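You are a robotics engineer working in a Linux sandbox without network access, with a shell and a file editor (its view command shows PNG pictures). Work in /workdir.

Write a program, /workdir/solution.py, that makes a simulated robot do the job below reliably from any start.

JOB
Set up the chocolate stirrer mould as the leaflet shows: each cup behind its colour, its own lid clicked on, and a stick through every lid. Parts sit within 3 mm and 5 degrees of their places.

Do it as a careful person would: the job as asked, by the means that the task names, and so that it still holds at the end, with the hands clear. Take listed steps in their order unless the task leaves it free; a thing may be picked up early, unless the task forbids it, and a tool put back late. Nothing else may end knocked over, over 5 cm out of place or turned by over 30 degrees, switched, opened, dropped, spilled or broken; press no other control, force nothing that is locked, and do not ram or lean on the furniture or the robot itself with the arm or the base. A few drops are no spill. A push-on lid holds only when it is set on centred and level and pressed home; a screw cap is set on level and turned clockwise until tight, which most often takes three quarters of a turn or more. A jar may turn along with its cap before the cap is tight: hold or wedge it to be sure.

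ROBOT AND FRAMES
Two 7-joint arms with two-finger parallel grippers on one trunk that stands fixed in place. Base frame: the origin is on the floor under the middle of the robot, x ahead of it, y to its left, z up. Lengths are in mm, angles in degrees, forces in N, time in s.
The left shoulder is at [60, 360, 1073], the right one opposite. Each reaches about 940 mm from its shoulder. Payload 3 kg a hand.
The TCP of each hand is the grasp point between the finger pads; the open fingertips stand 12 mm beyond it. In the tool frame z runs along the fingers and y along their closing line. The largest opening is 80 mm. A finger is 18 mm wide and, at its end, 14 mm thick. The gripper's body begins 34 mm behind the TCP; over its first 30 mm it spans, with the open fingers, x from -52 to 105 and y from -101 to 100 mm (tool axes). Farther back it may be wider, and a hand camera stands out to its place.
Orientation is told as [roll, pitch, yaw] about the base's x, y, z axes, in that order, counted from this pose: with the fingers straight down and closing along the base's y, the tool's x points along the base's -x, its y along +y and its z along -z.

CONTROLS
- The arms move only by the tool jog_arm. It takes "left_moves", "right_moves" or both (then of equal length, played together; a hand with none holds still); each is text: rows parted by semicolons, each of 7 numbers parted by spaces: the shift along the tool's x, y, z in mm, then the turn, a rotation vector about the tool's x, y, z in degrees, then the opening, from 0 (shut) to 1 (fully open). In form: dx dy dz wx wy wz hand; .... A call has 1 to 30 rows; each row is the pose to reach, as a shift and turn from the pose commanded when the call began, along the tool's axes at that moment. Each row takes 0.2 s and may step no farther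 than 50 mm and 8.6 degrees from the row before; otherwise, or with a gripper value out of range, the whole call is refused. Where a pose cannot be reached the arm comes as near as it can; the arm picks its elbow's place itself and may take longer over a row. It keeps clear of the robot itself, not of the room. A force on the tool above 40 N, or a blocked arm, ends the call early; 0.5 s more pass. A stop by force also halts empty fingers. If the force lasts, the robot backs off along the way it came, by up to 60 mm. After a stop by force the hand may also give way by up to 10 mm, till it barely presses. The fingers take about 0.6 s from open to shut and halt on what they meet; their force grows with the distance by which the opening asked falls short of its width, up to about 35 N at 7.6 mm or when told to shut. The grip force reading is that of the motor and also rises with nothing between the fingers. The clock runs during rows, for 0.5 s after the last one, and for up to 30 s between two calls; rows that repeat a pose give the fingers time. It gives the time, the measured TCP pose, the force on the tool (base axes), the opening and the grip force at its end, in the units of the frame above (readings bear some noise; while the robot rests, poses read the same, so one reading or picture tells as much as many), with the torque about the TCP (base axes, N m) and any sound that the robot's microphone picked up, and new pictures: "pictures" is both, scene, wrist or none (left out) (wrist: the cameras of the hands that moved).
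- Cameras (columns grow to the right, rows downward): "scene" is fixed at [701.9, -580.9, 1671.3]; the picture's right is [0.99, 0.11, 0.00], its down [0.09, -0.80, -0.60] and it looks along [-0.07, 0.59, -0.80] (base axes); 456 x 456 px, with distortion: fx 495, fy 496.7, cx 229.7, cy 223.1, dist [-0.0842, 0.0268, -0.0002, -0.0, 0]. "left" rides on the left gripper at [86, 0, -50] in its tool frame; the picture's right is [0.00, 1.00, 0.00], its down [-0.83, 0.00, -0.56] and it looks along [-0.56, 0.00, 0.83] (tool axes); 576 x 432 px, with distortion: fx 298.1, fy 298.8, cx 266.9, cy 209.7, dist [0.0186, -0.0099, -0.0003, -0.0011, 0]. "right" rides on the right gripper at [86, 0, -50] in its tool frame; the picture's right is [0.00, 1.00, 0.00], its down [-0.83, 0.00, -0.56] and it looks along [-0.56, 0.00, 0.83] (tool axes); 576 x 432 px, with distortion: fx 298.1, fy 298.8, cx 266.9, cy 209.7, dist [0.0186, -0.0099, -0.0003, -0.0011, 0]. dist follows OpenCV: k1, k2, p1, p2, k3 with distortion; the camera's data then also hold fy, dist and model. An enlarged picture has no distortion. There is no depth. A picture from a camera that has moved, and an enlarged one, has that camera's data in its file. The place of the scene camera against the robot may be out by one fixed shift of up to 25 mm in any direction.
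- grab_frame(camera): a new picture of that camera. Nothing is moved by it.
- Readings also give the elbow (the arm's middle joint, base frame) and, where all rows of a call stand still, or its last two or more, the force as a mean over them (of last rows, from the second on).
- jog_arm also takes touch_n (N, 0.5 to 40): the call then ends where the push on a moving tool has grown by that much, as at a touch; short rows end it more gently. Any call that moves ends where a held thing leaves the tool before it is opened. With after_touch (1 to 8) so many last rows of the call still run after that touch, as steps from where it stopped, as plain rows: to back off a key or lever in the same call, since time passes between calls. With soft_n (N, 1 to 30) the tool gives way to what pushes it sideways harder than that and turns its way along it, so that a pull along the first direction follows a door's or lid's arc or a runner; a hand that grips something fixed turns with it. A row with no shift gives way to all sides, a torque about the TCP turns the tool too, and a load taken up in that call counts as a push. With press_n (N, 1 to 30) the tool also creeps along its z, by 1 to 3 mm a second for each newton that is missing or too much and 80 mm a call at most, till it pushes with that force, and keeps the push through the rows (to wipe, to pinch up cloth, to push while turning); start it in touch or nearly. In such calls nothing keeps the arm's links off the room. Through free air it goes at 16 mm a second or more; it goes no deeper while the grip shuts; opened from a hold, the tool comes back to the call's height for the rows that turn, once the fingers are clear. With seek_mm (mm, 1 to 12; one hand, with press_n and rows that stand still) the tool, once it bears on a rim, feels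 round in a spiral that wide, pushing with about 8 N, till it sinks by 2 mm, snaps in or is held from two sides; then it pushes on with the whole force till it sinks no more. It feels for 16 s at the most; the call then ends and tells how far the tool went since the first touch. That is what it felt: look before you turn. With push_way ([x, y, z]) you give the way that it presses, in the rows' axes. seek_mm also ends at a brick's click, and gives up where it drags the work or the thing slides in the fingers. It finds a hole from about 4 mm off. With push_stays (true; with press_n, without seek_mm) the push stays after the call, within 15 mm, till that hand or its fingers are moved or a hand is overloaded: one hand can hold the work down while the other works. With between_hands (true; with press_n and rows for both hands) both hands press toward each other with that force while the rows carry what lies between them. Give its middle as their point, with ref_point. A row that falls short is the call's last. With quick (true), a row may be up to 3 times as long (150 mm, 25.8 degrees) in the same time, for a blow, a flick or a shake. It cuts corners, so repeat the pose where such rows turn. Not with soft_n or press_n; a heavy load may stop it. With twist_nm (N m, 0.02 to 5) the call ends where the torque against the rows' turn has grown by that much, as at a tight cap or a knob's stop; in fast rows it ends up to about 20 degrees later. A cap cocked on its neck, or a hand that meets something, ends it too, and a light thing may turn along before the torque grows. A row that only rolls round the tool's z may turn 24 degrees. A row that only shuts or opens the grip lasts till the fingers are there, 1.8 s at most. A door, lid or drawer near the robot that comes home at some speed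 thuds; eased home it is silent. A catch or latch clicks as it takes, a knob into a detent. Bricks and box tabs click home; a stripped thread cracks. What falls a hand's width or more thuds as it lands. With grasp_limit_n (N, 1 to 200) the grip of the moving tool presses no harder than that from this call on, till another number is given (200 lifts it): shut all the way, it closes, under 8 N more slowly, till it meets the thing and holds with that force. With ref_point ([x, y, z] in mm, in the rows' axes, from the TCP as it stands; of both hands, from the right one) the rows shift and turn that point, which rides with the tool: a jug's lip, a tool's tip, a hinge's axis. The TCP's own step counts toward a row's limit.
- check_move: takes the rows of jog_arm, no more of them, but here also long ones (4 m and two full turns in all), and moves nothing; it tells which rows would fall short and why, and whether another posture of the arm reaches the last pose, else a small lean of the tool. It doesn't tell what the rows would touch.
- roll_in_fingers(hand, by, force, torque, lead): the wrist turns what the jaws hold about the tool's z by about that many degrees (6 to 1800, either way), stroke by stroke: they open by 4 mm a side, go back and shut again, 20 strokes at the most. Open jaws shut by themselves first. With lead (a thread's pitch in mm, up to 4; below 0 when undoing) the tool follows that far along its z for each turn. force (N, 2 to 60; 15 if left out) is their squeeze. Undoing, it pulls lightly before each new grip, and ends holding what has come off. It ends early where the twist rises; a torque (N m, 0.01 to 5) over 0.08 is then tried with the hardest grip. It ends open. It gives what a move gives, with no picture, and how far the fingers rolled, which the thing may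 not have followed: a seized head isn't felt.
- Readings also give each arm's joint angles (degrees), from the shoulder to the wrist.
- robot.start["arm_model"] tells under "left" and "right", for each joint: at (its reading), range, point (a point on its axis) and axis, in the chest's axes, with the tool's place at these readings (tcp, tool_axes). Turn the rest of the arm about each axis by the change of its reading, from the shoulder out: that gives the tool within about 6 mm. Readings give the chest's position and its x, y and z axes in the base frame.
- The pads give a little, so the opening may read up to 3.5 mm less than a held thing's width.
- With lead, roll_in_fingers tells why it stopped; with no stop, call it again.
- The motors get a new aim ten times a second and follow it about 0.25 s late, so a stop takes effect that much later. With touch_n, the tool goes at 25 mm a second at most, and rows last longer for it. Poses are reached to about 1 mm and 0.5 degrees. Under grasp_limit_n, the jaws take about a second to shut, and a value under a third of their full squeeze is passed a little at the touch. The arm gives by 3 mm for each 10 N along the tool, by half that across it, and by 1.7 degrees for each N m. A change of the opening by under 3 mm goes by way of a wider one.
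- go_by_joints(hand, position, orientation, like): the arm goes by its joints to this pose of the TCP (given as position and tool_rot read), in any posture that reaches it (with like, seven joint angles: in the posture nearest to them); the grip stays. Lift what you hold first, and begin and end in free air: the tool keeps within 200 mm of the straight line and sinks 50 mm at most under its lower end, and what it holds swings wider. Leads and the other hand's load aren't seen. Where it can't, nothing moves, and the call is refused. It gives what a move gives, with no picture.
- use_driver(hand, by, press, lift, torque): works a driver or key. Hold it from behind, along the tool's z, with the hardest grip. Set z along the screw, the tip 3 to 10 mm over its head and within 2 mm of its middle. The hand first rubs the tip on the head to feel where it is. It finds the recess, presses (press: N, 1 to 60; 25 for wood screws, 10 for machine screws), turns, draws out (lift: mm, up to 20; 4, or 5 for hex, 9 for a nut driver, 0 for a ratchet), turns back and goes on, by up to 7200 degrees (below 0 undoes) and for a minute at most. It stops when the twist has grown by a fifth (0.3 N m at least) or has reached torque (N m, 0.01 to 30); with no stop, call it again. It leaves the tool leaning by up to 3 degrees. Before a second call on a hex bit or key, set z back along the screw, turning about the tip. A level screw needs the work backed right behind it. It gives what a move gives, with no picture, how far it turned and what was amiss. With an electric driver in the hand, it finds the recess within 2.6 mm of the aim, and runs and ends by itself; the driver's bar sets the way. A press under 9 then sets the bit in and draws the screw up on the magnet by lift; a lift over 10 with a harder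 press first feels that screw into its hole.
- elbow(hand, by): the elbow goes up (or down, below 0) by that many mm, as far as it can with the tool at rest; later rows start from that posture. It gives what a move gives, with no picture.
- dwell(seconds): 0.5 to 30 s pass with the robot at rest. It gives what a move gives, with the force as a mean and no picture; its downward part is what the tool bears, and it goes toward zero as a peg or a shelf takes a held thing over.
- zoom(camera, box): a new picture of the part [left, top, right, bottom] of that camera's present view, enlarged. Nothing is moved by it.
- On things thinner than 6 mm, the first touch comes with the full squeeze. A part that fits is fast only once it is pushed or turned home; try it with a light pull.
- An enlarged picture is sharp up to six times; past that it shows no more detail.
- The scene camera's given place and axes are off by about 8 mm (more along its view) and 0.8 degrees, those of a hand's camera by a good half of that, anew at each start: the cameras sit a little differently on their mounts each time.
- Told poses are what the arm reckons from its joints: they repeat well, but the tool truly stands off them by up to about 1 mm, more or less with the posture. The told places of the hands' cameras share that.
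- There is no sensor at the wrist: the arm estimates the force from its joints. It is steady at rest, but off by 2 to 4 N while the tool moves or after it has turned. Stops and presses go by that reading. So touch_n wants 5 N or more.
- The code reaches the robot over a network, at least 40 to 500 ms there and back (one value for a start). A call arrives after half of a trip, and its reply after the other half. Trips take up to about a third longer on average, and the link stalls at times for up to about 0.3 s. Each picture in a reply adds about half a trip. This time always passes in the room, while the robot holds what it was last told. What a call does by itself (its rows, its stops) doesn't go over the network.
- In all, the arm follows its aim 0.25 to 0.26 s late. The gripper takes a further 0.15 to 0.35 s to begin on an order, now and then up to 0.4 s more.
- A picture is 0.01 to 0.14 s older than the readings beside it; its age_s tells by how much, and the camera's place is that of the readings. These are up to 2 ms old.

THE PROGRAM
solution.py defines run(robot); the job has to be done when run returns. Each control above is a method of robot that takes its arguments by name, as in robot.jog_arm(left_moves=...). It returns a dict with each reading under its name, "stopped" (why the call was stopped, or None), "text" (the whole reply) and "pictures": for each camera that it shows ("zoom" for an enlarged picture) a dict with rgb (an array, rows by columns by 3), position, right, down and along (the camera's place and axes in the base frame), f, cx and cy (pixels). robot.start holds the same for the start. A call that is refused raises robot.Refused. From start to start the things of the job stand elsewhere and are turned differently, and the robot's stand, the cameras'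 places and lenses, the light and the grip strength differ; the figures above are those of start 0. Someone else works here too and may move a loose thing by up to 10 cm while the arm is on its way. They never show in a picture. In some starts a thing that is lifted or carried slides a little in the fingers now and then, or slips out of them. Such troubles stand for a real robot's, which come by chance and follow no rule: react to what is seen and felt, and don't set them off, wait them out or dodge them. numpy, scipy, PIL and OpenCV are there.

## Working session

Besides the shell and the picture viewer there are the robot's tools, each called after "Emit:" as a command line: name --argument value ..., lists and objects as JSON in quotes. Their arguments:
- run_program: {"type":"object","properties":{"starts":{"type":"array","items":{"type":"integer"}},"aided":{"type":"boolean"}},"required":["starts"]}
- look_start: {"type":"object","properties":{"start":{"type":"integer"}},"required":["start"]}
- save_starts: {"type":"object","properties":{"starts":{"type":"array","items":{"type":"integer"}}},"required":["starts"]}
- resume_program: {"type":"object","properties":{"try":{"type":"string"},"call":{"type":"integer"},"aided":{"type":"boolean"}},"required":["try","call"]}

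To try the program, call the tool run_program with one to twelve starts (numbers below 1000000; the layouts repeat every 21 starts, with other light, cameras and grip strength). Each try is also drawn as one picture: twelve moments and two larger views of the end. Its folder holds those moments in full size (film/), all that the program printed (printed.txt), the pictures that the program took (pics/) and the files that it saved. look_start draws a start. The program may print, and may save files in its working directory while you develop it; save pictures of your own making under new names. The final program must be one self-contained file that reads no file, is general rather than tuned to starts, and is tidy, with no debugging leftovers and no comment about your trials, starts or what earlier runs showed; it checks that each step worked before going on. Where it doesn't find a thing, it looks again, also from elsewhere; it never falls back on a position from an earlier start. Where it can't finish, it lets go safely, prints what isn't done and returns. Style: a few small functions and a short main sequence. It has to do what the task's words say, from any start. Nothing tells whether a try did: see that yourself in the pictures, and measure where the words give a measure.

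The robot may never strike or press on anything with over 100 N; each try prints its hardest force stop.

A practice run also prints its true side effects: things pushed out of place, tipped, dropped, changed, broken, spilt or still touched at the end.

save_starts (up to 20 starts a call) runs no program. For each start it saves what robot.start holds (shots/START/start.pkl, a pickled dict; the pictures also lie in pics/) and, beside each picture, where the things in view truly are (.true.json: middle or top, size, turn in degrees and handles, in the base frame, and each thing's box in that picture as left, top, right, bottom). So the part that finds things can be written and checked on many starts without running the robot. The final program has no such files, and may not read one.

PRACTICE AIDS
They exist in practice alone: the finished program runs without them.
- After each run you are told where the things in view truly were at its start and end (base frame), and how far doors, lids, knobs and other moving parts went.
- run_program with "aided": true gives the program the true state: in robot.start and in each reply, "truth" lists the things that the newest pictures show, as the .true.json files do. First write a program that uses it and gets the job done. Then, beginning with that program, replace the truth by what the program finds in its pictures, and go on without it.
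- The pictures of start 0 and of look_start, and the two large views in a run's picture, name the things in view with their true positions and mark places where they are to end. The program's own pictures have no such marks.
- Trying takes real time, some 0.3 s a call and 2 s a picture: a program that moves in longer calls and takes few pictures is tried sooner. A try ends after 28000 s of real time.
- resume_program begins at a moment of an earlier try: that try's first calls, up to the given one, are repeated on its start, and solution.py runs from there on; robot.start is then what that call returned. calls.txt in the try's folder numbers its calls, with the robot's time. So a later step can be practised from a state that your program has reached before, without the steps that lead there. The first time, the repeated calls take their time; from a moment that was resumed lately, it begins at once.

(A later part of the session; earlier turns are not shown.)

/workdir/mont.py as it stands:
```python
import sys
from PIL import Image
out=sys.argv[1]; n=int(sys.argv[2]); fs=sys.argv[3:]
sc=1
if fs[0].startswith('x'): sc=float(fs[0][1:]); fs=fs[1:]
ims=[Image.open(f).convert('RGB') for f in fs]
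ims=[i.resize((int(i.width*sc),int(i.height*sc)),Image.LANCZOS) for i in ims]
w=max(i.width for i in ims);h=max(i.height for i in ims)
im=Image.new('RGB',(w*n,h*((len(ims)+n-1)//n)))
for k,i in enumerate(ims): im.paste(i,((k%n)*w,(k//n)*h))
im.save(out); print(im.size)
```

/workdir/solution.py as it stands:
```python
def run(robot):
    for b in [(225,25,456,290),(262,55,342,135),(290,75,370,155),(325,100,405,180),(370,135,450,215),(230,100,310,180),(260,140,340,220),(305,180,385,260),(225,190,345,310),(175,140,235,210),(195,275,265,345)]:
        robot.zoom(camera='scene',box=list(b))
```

View /workdir/pics/m1.png

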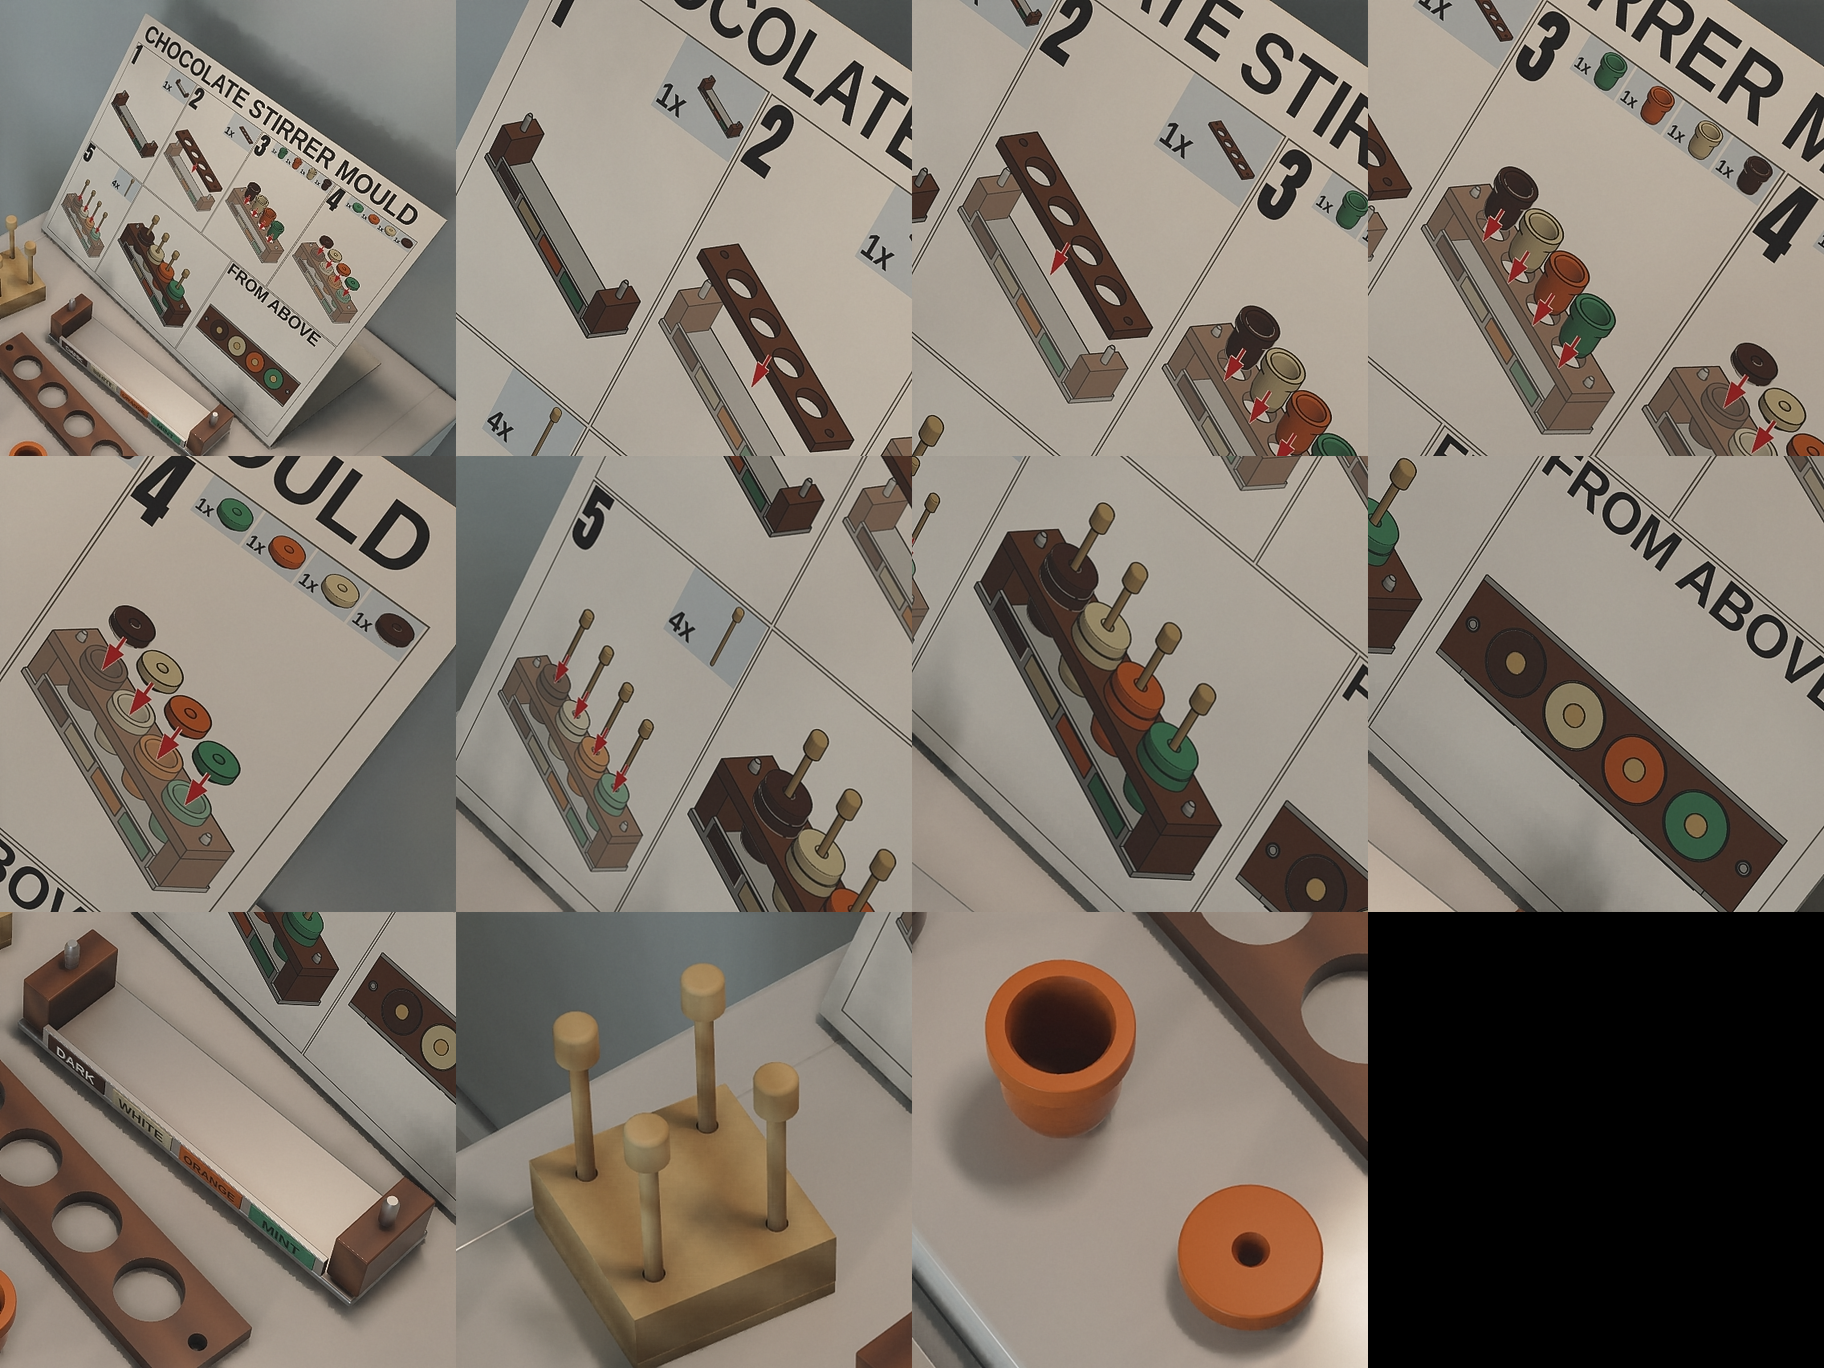

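```bash
cd /workdir; cat > cams.py <<'E'
import pickle,numpy as np
np.set_printoptions(precision=3,suppress=True,linewidth=200)
for i in range(0,20,2):
    s=pickle.load(open(f'shots/{i}/start.pkl','rb'))
    p=s['pictures']['right']; m=s['arm_model']['right']
    R=np.array(m['tool_axes'])
    print(i,R@(p['position']-np.array(s['right_position'])),R@p['along'],p['f'],p['fy'],p['cx'],p['cy'],p['dist'],s['right_position'],s['left_position'],s['pictures']['scene']['position'])
E
python3 cams.py
cat > lib0.py <<'E'
import numpy as np, pickle
from scipy.spatial.transform import Rotation as Rot
R0=np.diag([-1.,1,-1])
def rot(head,tilt):
    return Rot.from_euler('ZY',[head+180,tilt],degrees=True).as_matrix()@R0
class Arm:
    def __init__(s,robot,side):
        s.r=robot;s.side=side;s.take(robot.start)
    def take(s,o):
        s.o=o;s.p=np.array(o[s.side+'_position']);s.R=Rot.from_euler('xyz',o[s.side+'_tool_rot'],degrees=True).as_matrix()@R0
        if not hasattr(s,'g'): s.g=min(1,o[s.side+'_opening']/80)
        return o
    def go(s,p=None,R=None,g=None,step=30,hold=0,**kw):
        p=s.p if p is None else np.array(p,float);R=s.R if R is None else R
        if g is not None: s.g=g/80
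        d=s.R.T@(p-s.p);w=Rot.from_matrix(s.R.T@R).as_rotvec(degrees=True)
        n=int(max(1,np.ceil(np.linalg.norm(d)/step),np.ceil(np.linalg.norm(w)/8)))
        n=min(n,30-hold)
        rows=[np.r_[d*k/n,w*k/n,s.g] for k in range(1,n+1)]
        rows+=[rows[-1]]*hold
        o=s.take(s.r.jog_arm(**{s.side+'_moves':';'.join(' '.join('%.3f'%v for v in r) for r in rows)},**kw))
        print(s.side,'t',o['time_s'],'to',p.round(1),'err',(s.p-p).round(1),Rot.from_matrix(s.R@R.T).as_rotvec(degrees=True).round(1),'q',o[s.side+'_joint angles'],'F',o[s.side+'_ft_force'],'op',o[s.side+'_opening'],o['stopped'])
        return o
E
cat lib0.py - > solution.py <<'E'
def run(robot):
    a=Arm(robot,'right'); l=Arm(robot,'left')
    a.go([520,-250,1200],rot(-90,0))
    a.go([520,-250,1200],rot(0,0))
    # side view of the right hand from the left camera
    Rl=Rot.from_euler('ZY',[-90,-56],degrees=True).as_matrix()@R0
    l.go([520,150,1280],Rl)
    robot.grab_frame(camera='left')
    robot.zoom(camera='left',box=[147,120,387,300])
    l.go([480,300,1250],R0)
    a.go([660,-110,1130],rot(25,34),pictures='both')
    print(a.o['text'])
    robot.zoom(camera='right',box=[0,0,576,432])
    a.go([688,-90,1000],rot(45,30),pictures='both')
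    a.go([764,-36,1000],rot(51,30),pictures='both')
    a.go([931,-148,950],rot(14,38),pictures='both')
    a.go([715,-220,1030],rot(14,30))
    a.go([592,82,1030],rot(40,30),pictures='both')
    print(robot.check_move(right_moves='0 0 300 0 0 0 1'))
E
```

```text
0 [ 87.56   -0.291 -50.37 ] [-0.561  0.     0.828] 298.1 298.8 266.9 209.7 [ 0.019 -0.01  -0.    -0.001  0.   ] [509.2, -310.2, 1196.5] [537.3, 162.7, 1191.6] [ 701.9 -580.9 1671.3]
2 [ 85.165  -0.312 -50.36 ] [-0.563 -0.     0.827] 298.1 298.8 266.9 209.7 [ 0.019 -0.01  -0.    -0.001  0.   ] [615.9, -283.0, 1100.5] [469.0, 212.8, 1185.9] [-251.4  214.1 1785.4]
4 [ 85.27    1.198 -49.951] [-0.562  0.002  0.828] 298.1 298.8 266.9 209.7 [ 0.019 -0.01  -0.    -0.001  0.   ] [542.8, -282.7, 1183.9] [604.5, 243.5, 1178.6] [  729.1 -1113.5  1576.1]
6 [ 85.26    0.826 -50.168] [-0.563 -0.001  0.826] 298.1 298.8 266.9 209.7 [ 0.019 -0.01  -0.    -0.001  0.   ] [501.0, -278.4, 1192.4] [618.9, 212.0, 1189.3] [  23.7  -52.5 1606.5]
8 [ 85.415   0.38  -50.274] [-0.561  0.001  0.828] 298.1 298.8 266.9 209.7 [ 0.019 -0.01  -0.    -0.001  0.   ] [617.0, -186.7, 1148.0] [574.8, 245.5, 1112.5] [ 829.5 -657.1 1493.6]
10 [ 87.376  -0.776 -50.345] [-0.562 -0.     0.827] 298.1 298.8 266.9 209.7 [ 0.019 -0.01  -0.    -0.001  0.   ] [643.9, -247.0, 1111.3] [534.6, 162.8, 1096.3] [-462.5   -9.7 2082.7]
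12 [ 85.578   1.2   -50.271] [-0.562 -0.001  0.827] 298.1 298.8 266.9 209.7 [ 0.019 -0.01  -0.    -0.001  0.   ] [543.4, -272.8, 1170.7] [540.1, 233.5, 1164.7] [ 731.  -609.3 1668.7]
14 [ 85.53   -0.946 -50.22 ] [-0.563  0.001  0.826] 298.1 298.8 266.9 209.7 [ 0.019 -0.01  -0.    -0.001  0.   ] [473.1, -201.7, 1112.4] [578.0, 219.5, 1127.3] [ 841.8 -694.3 1446.8]
16 [ 87.26    0.585 -50.27 ] [-0.562  0.001  0.827] 298.1 298.8 266.9 209.7 [ 0.019 -0.01  -0.    -0.001  0.   ] [602.0, -284.8, 1181.5] [527.1, 187.4, 1165.1] [-108.2   31.4 1830.4]
18 [ 86.924  -0.637 -50.156] [-0.563  0.     0.827] 298.1 298.8 266.9 209.7 [ 0.019 -0.01  -0.    -0.001  0.   ] [541.3, -223.2, 1137.7] [526.6, 303.1, 1110.1] [ 955.6 -771.3 1783.1]
```

Emit:
run_program --starts '[0]' --aided true

```text
start 0: the program ran to its end; ended at 28 s after 14 calls; force stops 0; side effects: none; picture: runs/003_start0/film.png
truly, at the start (base frame, mm): mould stand middle [764.0, -36.0, 878.0], turned -39.0 degrees; four-hole plate middle [688.0, -90.0, 855.0], turned -45.0 degrees; brown mould cup middle [594.0, -127.0, 869.0], turned -37.0 degrees; wooden stirrer stick middle [596.0, 115.0, 901.0], turned -54.0 degrees; cream mould cup middle [502.0, 25.0, 869.0], turned -70.0 degrees; wooden stirrer stick middle [624.0, 76.0, 901.0], turned -54.0 degrees; orange mould cup middle [657.0, -173.0, 869.0], turned -32.0 degrees; wooden stirrer stick middle [560.0, 89.0, 901.0], turned -54.0 degrees; green mould cup middle [558.0, -61.0, 869.0], turned -38.0 degrees; wooden stirrer stick middle [589.0, 50.0, 901.0], turned -54.0 degrees; brown mould lid middle [823.0, -250.0, 857.0], turned -61.0 degrees; cream mould lid middle [931.0, -148.0, 857.0], turned -54.0 degrees; orange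 mould lid middle [715.0, -220.0, 857.0], turned -61.0 degrees; green mould lid middle [751.0, -281.0, 857.0], turned -6.0 degrees; stick block middle [592.0, 82.0, 864.0], turned -54.0 degrees; leaflet middle [838.0, 112.0, 983.0], turned -45.0 degrees
truly, at the end (base frame, mm): mould stand middle [764.0, -36.0, 878.0], turned -39.0 degrees; four-hole plate middle [688.0, -90.0, 855.0], turned -45.0 degrees; brown mould cup middle [594.0, -127.0, 869.0], turned -37.0 degrees; wooden stirrer stick middle [596.0, 115.0, 901.0], turned -54.0 degrees; cream mould cup middle [502.0, 25.0, 869.0], turned -70.0 degrees; wooden stirrer stick middle [624.0, 76.0, 901.0], turned -54.0 degrees; orange mould cup middle [657.0, -173.0, 869.0], turned -32.0 degrees; wooden stirrer stick middle [560.0, 89.0, 901.0], turned -54.0 degrees; green mould cup middle [558.0, -61.0, 869.0], turned -38.0 degrees; wooden stirrer stick middle [589.0, 50.0, 901.0], turned -54.0 degrees; brown mould lid middle [823.0, -250.0, 857.0], turned -61.0 degrees; cream mould lid middle [931.0, -148.0, 857.0], turned -54.0 degrees; orange mould lid middle [715.0, -220.0, 857.0], turned -61.0 degrees; green mould lid middle [751.0, -281.0, 857.0], turned -6.0 degrees; stick block middle [592.0, 82.0, 864.0], turned -54.0 degrees; leaflet middle [838.0, 112.0, 983.0], turned -45.0 degrees
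 113.3, -24.4, 21.6, -163.2] F [1.7, -1.0, 3.2] op 80.0 None
{'stopped': None, 'text': 'every row is in reach', 'every row is in reach': '', 'truth': [{'name': 'mould stand', 'centre': [764.0, -36.0, 878.0], 'size': [236.0, 60.0, 57.0], 'yaw': -39.0, 'tilt': 0, 'foot_top_z': [850.0, 907.0]}, {'name': 'four-hole plate', 'centre': [688.0, -90.0, 855.0], 'size': [236.0, 52.0, 10.0], 'yaw': -45.0, 'tilt': 0, 'foot_top_z': [850.0, 860.0]}, {'name': 'brown mould cup', 'centre': [594.0, -127.0, 869.0], 'size': [41.0, 41.0, 39.0], 'yaw': -37.0, 'tilt': 0, 'foot_top_z': [850.0, 889.0]}, {'name': 'wooden stirrer stick', 'centre': [596.0, 115.0, 901.0], 'size': [14.0, 14.0, 90.0], 'yaw': -54.0, 'tilt': 0, 'foot_top_z': [856.0, 946.0]}, {'name': 'cream mould cup', 'centre': [502.0, 25.0, 869.0], 'size': [41.0, 41.0, 39.0], 'yaw': -70.0, 'tilt': 0, 'foot_top_z': [850.0, 889.0]}, {'name': 'wooden stirrer stick', 'centre': [624.0, 76.0, 901.0], 'size': [14.0, 14.0, 90.0], 'yaw': -54.0, 'tilt': 0, 'foot_top_z': [856.0, 946.0]}, {'name': 'orange mould cup', 'centre': [657.0, -173.0, 869.0], 'size': [41.0, 41.0, 39.0], 'yaw': -32.0, 'tilt': 0, 'foot_top_z': [850.0, 889.0]}, {'name': 'wooden stirrer stick', 'centre': [560.0, 89.0, 901.0], 'size': [14.0, 14.0, 90.0], 'yaw': -54.0, 'tilt': 0, 'foot_top_z': [856.0, 946.0]}, {'name': 'green mould cup', 'centre': [558.0, -61.0, 869.0], 'size': [41.0, 41.0, 39.0], 'yaw': -38.0, 'tilt': 0, 'foot_top_z': [850.0, 889.0]}, {'name': 'wooden stirrer stick', 'centre': [589.0, 50.0, 901.0], 'size': [14.0, 14.0, 90.0], 'yaw': -54.0, 'tilt': 0, 'foot_top_z': [856.0, 946.0]}, {'name': 'brown mould lid', 'centre': [823.0, -250.0, 857.0], 'size': [39.0, 39.0, 14.0], 'yaw': -61.0, 'tilt': 0, 'foot_top_z': [850.0, 864.0]}, {'name': 'cream mould lid', 'centre':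 [931.0, -148.0, 857.0], 'size': [39.0, 39.0, 14.0], 'yaw': -54.0, 'tilt': 0, 'foot_top_z': [850.0, 864.0]}, {'name': 'orange mould lid', 'centre': [715.0, -220.0, 857.0], 'size': [39.0, 39.0, 14.0], 'yaw': -61.0, 'tilt': 0, 'foot_top_z': [850.0, 864.0]}, {'name': 'green mould lid', 'centre': [751.0, -281.0, 857.0], 'size': [39.0, 39.0, 14.0], 'yaw': -6.0, 'tilt': 0, 'foot_top_z': [850.0, 864.0]}, {'name': 'stick block', 'centre': [592.0, 82.0, 864.0], 'size': [76.0, 72.0, 28.0], 'yaw': -54.0, 'tilt': 0, 'foot_top_z': [850.0, 878.0]}, {'name': 'leaflet', 'centre': [838.0, 112.0, 983.0], 'size': [420.0, 193.0, 265.0], 'yaw': -45.0, 'tilt': 0, 'foot_top_z': [850.0, 1115.0]}], 'pictures': {}}
```

```bash
cd /workdir; d=$(ls -d runs/*|tail -1); cat $d/printed.txt; ls $d/pics/*.png
```

```text
right t 3.0 to [ 520. -250. 1200.] err [ 0.2 -0.4  0.4] [-0.   0.1  0.2] q [14.9, -15.9, -1.4, 116.9, -0.3, 79.1, -76.5] F [0.8, -2.1, 2.2] op 80.0 None
right t 6.1 to [ 520. -250. 1200.] err [0.  0.2 0. ] [-0.1 -0.1 -0.1] q [24.9, -16.3, -9.9, 117.1, -2.9, 78.9, -163.9] F [3.0, -1.5, 3.1] op 80.0 None
left t 9.5 to [ 520.  150. 1280.] err [-0.1  0.   0.2] [ 0.1  0.1 -0.1] q [37.3, -20.2, -25.2, 120.1, 49.1, 71.1, -91.3] F [3.0, 1.3, -3.1] op 80.0 None
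left t 13.3 to [ 480.  300. 1250.] err [-0.6 -0.4 -0.6] [0.1 0.  0.3] q [5.0, -23.8, 2.6, 117.0, 0.9, 86.9, 7.6] F [0.4, -0.8, -1.3] op 80.0 None
right t 15.4 to [ 660. -110. 1130.] err [-0.4  0.1  0.8] [ 0.   0.1 -0. ] q [30.5, 1.8, -7.9, 120.1, 3.8, 24.3, -185.3] F [1.8, -0.4, 4.4] op 80.0 None
time_s: 15.4
left_position: [479.3, 300.1, 1249.7]
left_tool_rot: [0.1, 0.0, 0.0]
left_ft_force: [0.0, 0.1, -1.3]
left_moment: [0.06, 0.11, 0.01]
left_opening: 80.0
left_gripper_force: 0.1
left_joint angles: [5.0, -23.8, 2.5, 116.9, 0.9, 86.9, 7.3]
left_elbow: [8.0, 361.0, 1395.1]
right_position: [659.6, -109.9, 1130.8]
right_tool_rot: [-0.1, 33.9, -155.1]
right_ft_force: [1.8, -0.4, 4.4]
right_moment: [-0.32, 0.07, 0.12]
right_opening: 80.0
right_gripper_force: 0.1
right_joint angles: [30.5, 1.8, -7.9, 120.1, 3.8, 24.3, -185.3]
right_elbow: [143.9, -323.1, 1386.1]
right joints allow a turn about the tool's z of: [300.0, -20.0]
chest position: [-0.2, -0.1, 1073.0]
chest axes: [[1.0, 0.0, 0.0002], [0.0, 1.0, 0.0001], [-0.0002, -0.0001, 1.0]]
right t 17.9 to [ 688.  -90. 1000.] err [ 1.1  0.1 -1.1] [ 0.  -0.1  0. ] q [-9.1, 21.3, 33.1, 115.8, 3.4, 18.6, -208.8] F [3.1, -1.0, 2.0] op 80.0 None
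right t 19.5 to [ 764.  -36. 1000.] err [-0.6  0.2  0.9] [-0.2 -0.1 -0. ] q [-9.4, 40.2, 39.7, 91.2, -16.9, 30.4, -201.0] F [2.2, 0.3, 2.6] op 80.0 None
right t 21.9 to [ 931. -148.  950.] err [-0.5 -0.3 -1.6] [0.3 0.3 0.3] q [4.7, 63.1, 16.1, 53.1, -21.0, 28.0, -171.6] F [2.7, -1.5, 2.0] op 80.0 None
right t 24.8 to [ 715. -220. 1030.] err [0.2 1.4 0. ] [-0.  -0.2 -0.3] q [-12.1, 14.2, 24.2, 119.2, -12.6, 17.9, -173.0] F [3.0, -1.4, 2.1] op 80.0 None
right t 27.6 to [ 592.   82. 1030.] err [ 1.1 -0.3 -0.9] [-0.3 -0.  -0.3] q [7.7, 19.5, 32.6, 113.3, -24.4, 21.6, -163.2] F [1.7, -1.0, 3.2] op 80.0 None
{'stopped': None, 'text': 'every row is in reach', 'every row is in reach': '', 'truth': [{'name': 'mould stand', 'centre': [764.0, -36.0, 878.0], 'size': [236.0, 60.0, 57.0], 'yaw': -39.0, 'tilt': 0, 'foot_top_z': [850.0, 907.0]}, {'name': 'four-hole plate', 'centre': [688.0, -90.0, 855.0], 'size': [236.0, 52.0, 10.0], 'yaw': -45.0, 'tilt': 0, 'foot_top_z': [850.0, 860.0]}, {'name': 'brown mould cup', 'centre': [594.0, -127.0, 869.0], 'size': [41.0, 41.0, 39.0], 'yaw': -37.0, 'tilt': 0, 'foot_top_z': [850.0, 889.0]}, {'name': 'wooden stirrer stick', 'centre': [596.0, 115.0, 901.0], 'size': [14.0, 14.0, 90.0], 'yaw': -54.0, 'tilt': 0, 'foot_top_z': [856.0, 946.0]}, {'name': 'cream mould cup', 'centre': [502.0, 25.0, 869.0], 'size': [41.0, 41.0, 39.0], 'yaw': -70.0, 'tilt': 0, 'foot_top_z': [850.0, 889.0]}, {'name': 'wooden stirrer stick', 'centre': [624.0, 76.0, 901.0], 'size': [14.0, 14.0, 90.0], 'yaw': -54.0, 'tilt': 0, 'foot_top_z': [856.0, 946.0]}, {'name': 'orange mould cup', 'centre': [657.0, -173.0, 869.0], 'size': [41.0, 41.0, 39.0], 'yaw': -32.0, 'tilt': 0, 'foot_top_z': [850.0, 889.0]}, {'name': 'wooden stirrer stick', 'centre': [560.0, 89.0, 901.0], 'size': [14.0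, 14.0, 90.0], 'yaw': -54.0, 'tilt': 0, 'foot_top_z': [856.0, 946.0]}, {'name': 'green mould cup', 'centre': [558.0, -61.0, 869.0], 'size': [41.0, 41.0, 39.0], 'yaw': -38.0, 'tilt': 0, 'foot_top_z': [850.0, 889.0]}, {'name': 'wooden stirrer stick', 'centre': [589.0, 50.0, 901.0], 'size': [14.0, 14.0, 90.0], 'yaw': -54.0, 'tilt': 0, 'foot_top_z': [856.0, 946.0]}, {'name': 'brown mould lid', 'centre': [823.0, -250.0, 857.0], 'size': [39.0, 39.0, 14.0], 'yaw': -61.0, 'tilt': 0, 'foot_top_z': [850.0, 864.0]}, {'name': 'cream mould lid', 'centre': [931.0, -148.0, 857.0], 'size': [39.0, 39.0, 14.0], 'yaw': -54.0, 'tilt': 0, 'foot_top_z': [850.0, 864.0]}, {'name': 'orange mould lid', 'centre': [715.0, -220.0, 857.0], 'size': [39.0, 39.0, 14.0], 'yaw': -61.0, 'tilt': 0, 'foot_top_z': [850.0, 864.0]}, {'name': 'green mould lid', 'centre': [751.0, -281.0, 857.0], 'size': [39.0, 39.0, 14.0], 'yaw': -6.0, 'tilt': 0, 'foot_top_z': [850.0, 864.0]}, {'name': 'stick block', 'centre': [592.0, 82.0, 864.0], 'size': [76.0, 72.0, 28.0], 'yaw': -54.0, 'tilt': 0, 'foot_top_z': [850.0, 878.0]}, {'name': 'leaflet', 'centre': [838.0, 112.0, 983.0], 'size': [420.0, 193.0, 265.0], 'yaw': -45.0, 'tilt': 0, 'foot_top_z': [850.0, 1115.0]}], 'pictures': {}}
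runs/003_start0/pics/000_left.png
runs/003_start0/pics/000_right.png
runs/003_start0/pics/000_scene.png
runs/003_start0/pics/005_left.png
runs/003_start0/pics/006_zoom.png
runs/003_start0/pics/009_right.png
runs/003_start0/pics/009_scene.png
runs/003_start0/pics/010_zoom.png
runs/003_start0/pics/011_right.png
runs/003_start0/pics/011_scene.png
runs/003_start0/pics/012_right.png
runs/003_start0/pics/012_scene.png
runs/003_start0/pics/013_right.png
runs/003_start0/pics/013_scene.png
runs/003_start0/pics/015_right.png
runs/003_start0/pics/015_scene.png
```

```bash
cd /workdir; p=runs/003_start0/pics; python3 mont.py pics/m1.png 3 $p/005_left.png $p/006_zoom.png $p/009_right.png $p/010_zoom.png $p/011_right.png $p/012_right.png $p/013_right.png $p/015_right.png $p/013_scene.png; cat $p/006_zoom.json $p/010_zoom.json $p/009_right.json
```

```text
(1728, 1368)
{"position": [520.6, 239.4, 1237.5], "right": [1.0, -0.0011, -0.0018], "down": [0.0018, 0.0017, 1.0], "along": [-0.0011, -1.0, 0.0017], "f": 717.5, "cx": 287.3, "cy": 216.8, "age_s": 0.112}{"position": [698.1, -92.7, 1220.1], "right": [0.4205, -0.9073, -0.0041], "down": [-0.9073, -0.4205, 0.0032], "along": [-0.0046, 0.0024, -1.0], "f": 299.4, "cx": 265.3, "cy": 210.9, "age_s": 0.129}{"position": [697.7, -92.1, 1220.5], "right": [0.422, -0.9065, -0.0022], "down": [-0.9065, -0.422, 0.0065], "along": [-0.0068, -0.0008, -1.0], "f": 298.1, "cx": 266.9, "cy": 209.7, "fy": 298.8, "dist": [0.0186, -0.0099, -0.0003, -0.0011, 0], "model": "radial", "age_s": 0.125}
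```

View /workdir/pics/m1.png

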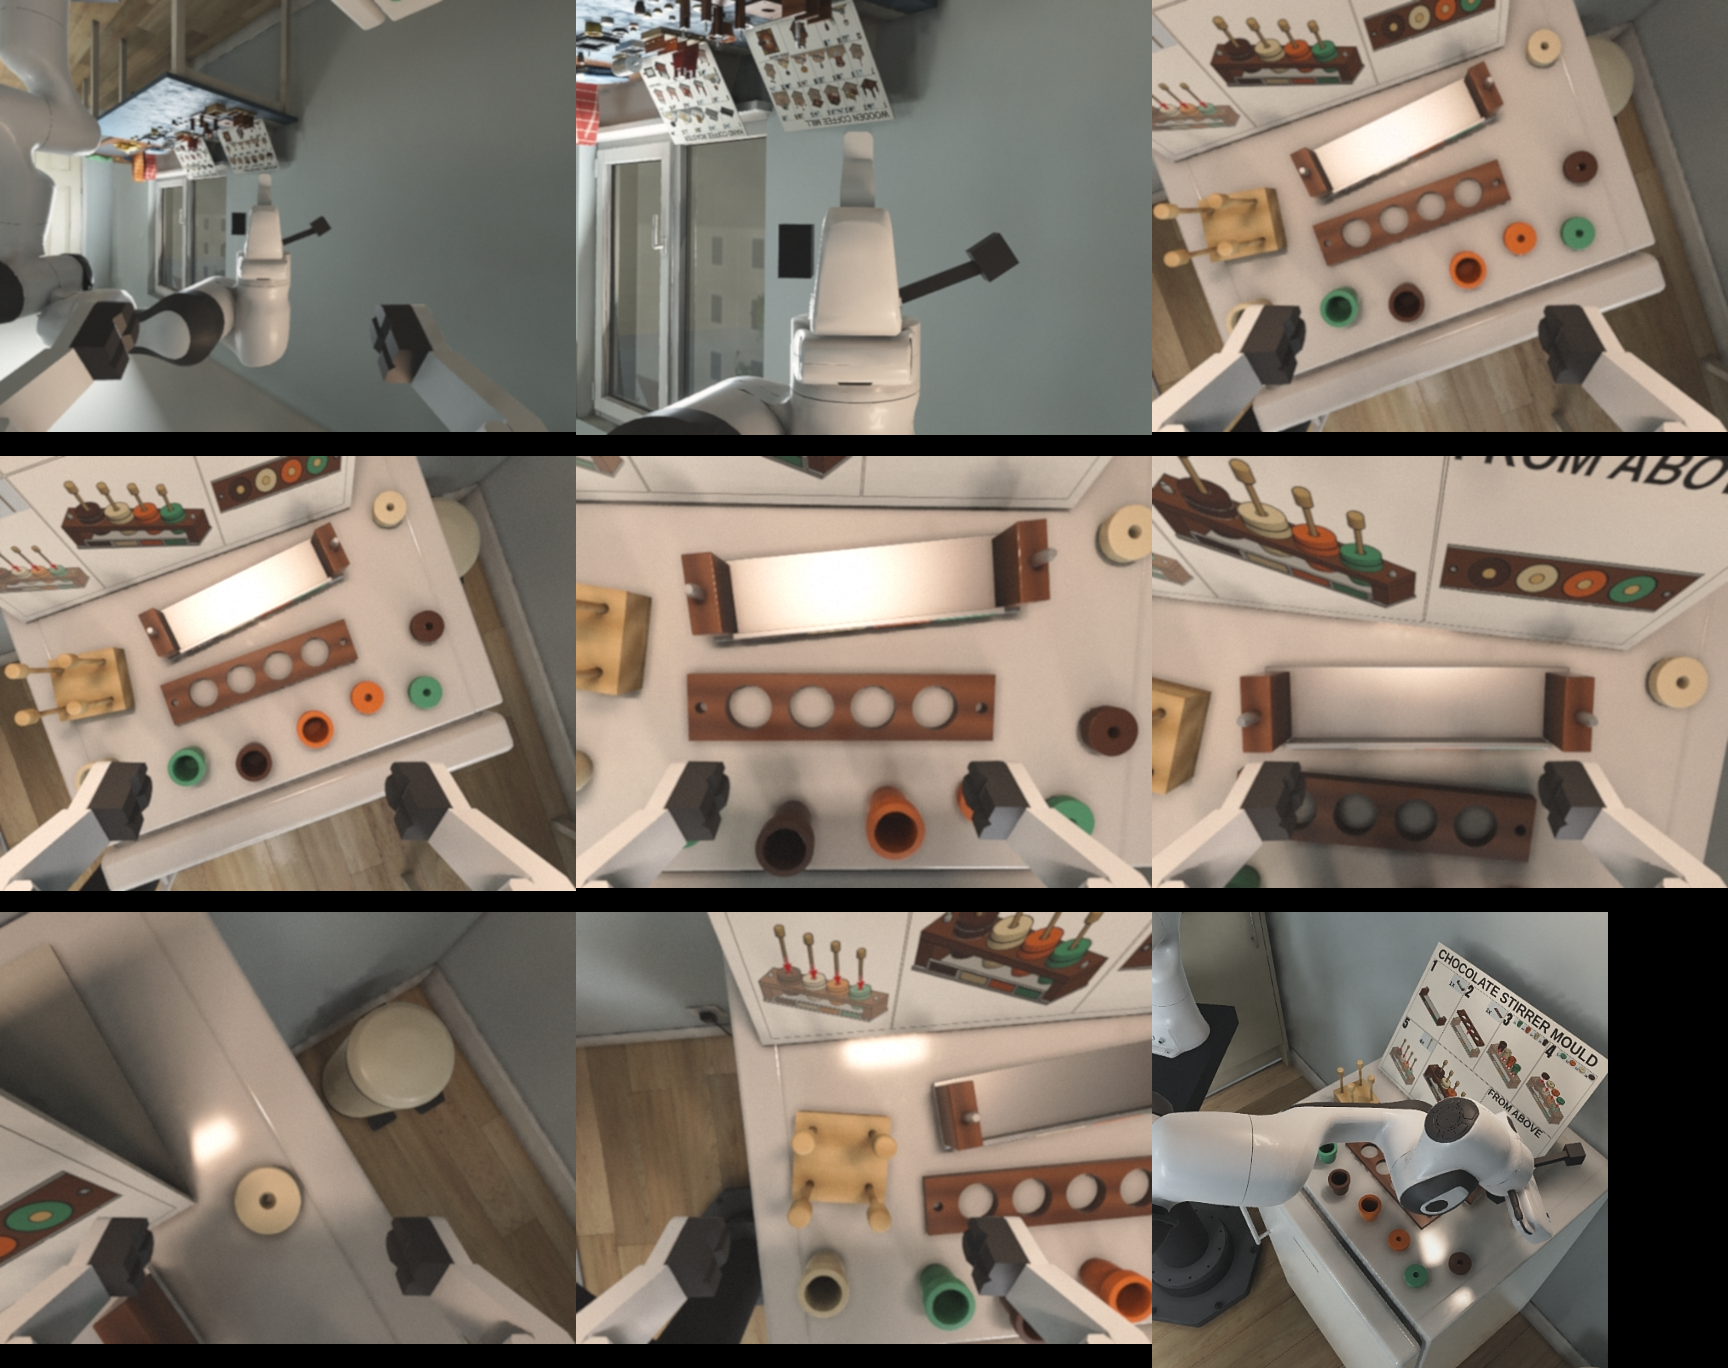

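```bash
cd /workdir; cat >> lib0.py <<'E'
LOG=[]
def snap(a,tag,box=(0,0,576,432),wait=True):
    if wait: a.r.dwell(seconds=0.6)
    o=a.r.zoom(camera=a.side,box=[int(v) for v in box])
    p=o['pictures']['zoom']
    LOG.append(dict(tag=tag,pic=p,o={k:v for k,v in o.items() if k!='pictures'}))
    return p
def around(full,P,w):
    d=np.array(P)-full['position']; z=d@full['along']
    u=full['cx']+full['f']*(d@full['right'])/z; v=full['cy']+full['f']*(d@full['down'])/z
    u=np.clip(u,w/2,576-w/2);v=np.clip(v,w*3/8,432-w*3/8)
    return (u-w/2,v-w*3/8,u+w/2,v+w*3/8)
def truth(o): 
    T={}
    for t in o['truth']:
        n=t['name']
        while n in T: n+='+'
        T[n]=t
    return T
E
cat lib0.py - > solution.py <<'E'
def run(robot):
    a=Arm(robot,'right'); l=Arm(robot,'left')
    T=truth(robot.start)
    l.go([l.p[0]-40,l.p[1]+20,1230])
    l.go([400,450,1230])
    a.go([a.p[0]-30,a.p[1],1200],rot(-120,0))
    a.go([520,-200,1200],rot(0,20))
    c=np.array(T['four-hole plate']['centre'])
    a.go([620,-80,1190],rot(25,34))
    for k in range(4):
        o=robot.dwell(seconds=0.5); print(o['time_s'],o['right_position'],o['right_tool_rot'],o['right_ft_force'])
    snap(a,'s0'); print([k for k in LOG[-1]['o']])
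    snap(a,'fl',(50,290,170,380),False)
    snap(a,'fr',(370,290,490,380),False)
    for k,(h,t,d) in enumerate([(45,34,330),(40,62,330),(-10,50,300),(-60,34,330),(-10,10,300),(30,34,240)]):
        R=rot(h,t); al=R@np.array([-0.56,0,0.83])
        a.go(c-al*d-R@np.array([86,0,-50]),R)
        p=snap(a,'s%d'%(k+1))
        if k==1:
            st=np.array(T['mould stand']['centre'])
            snap(a,'labels',around(p,st,220),False)
            snap(a,'cupside',around(p,T['orange mould cup']['centre'],96),False)
            snap(a,'lidside',around(p,T['cream mould lid']['centre'],96),False)
            snap(a,'stickside',around(p,np.array(T['stick block']['centre'])+[0,0,35],140),False)
        if k==5:
            snap(a,'plate',around(p,c,340),False)
    st=np.array(T['mould stand']['centre']); h=T['mould stand']['yaw']+90
    R=rot(h,25)
    a.go(st+[0,0,170]-R@np.array([86,0,-50]),R); p=snap(a,'stand')
    u=np.array([np.sin(np.radians(h)),-np.cos(np.radians(h)),0])
    snap(a,'standl',around(p,st-105*u,160),False);snap(a,'standr',around(p,st+105*u,160),False)
    R=rot(35,25); b=np.array(T['stick block']['centre'])
    a.go(b+[0,0,230]-R@np.array([86,0,-50]),R); p=snap(a,'block')
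    snap(a,'blockz',around(p,b+[0,0,50],280),False)
    pickle.dump((T,LOG),open('log.pkl','wb'))
E
```

```text
(no output)
```

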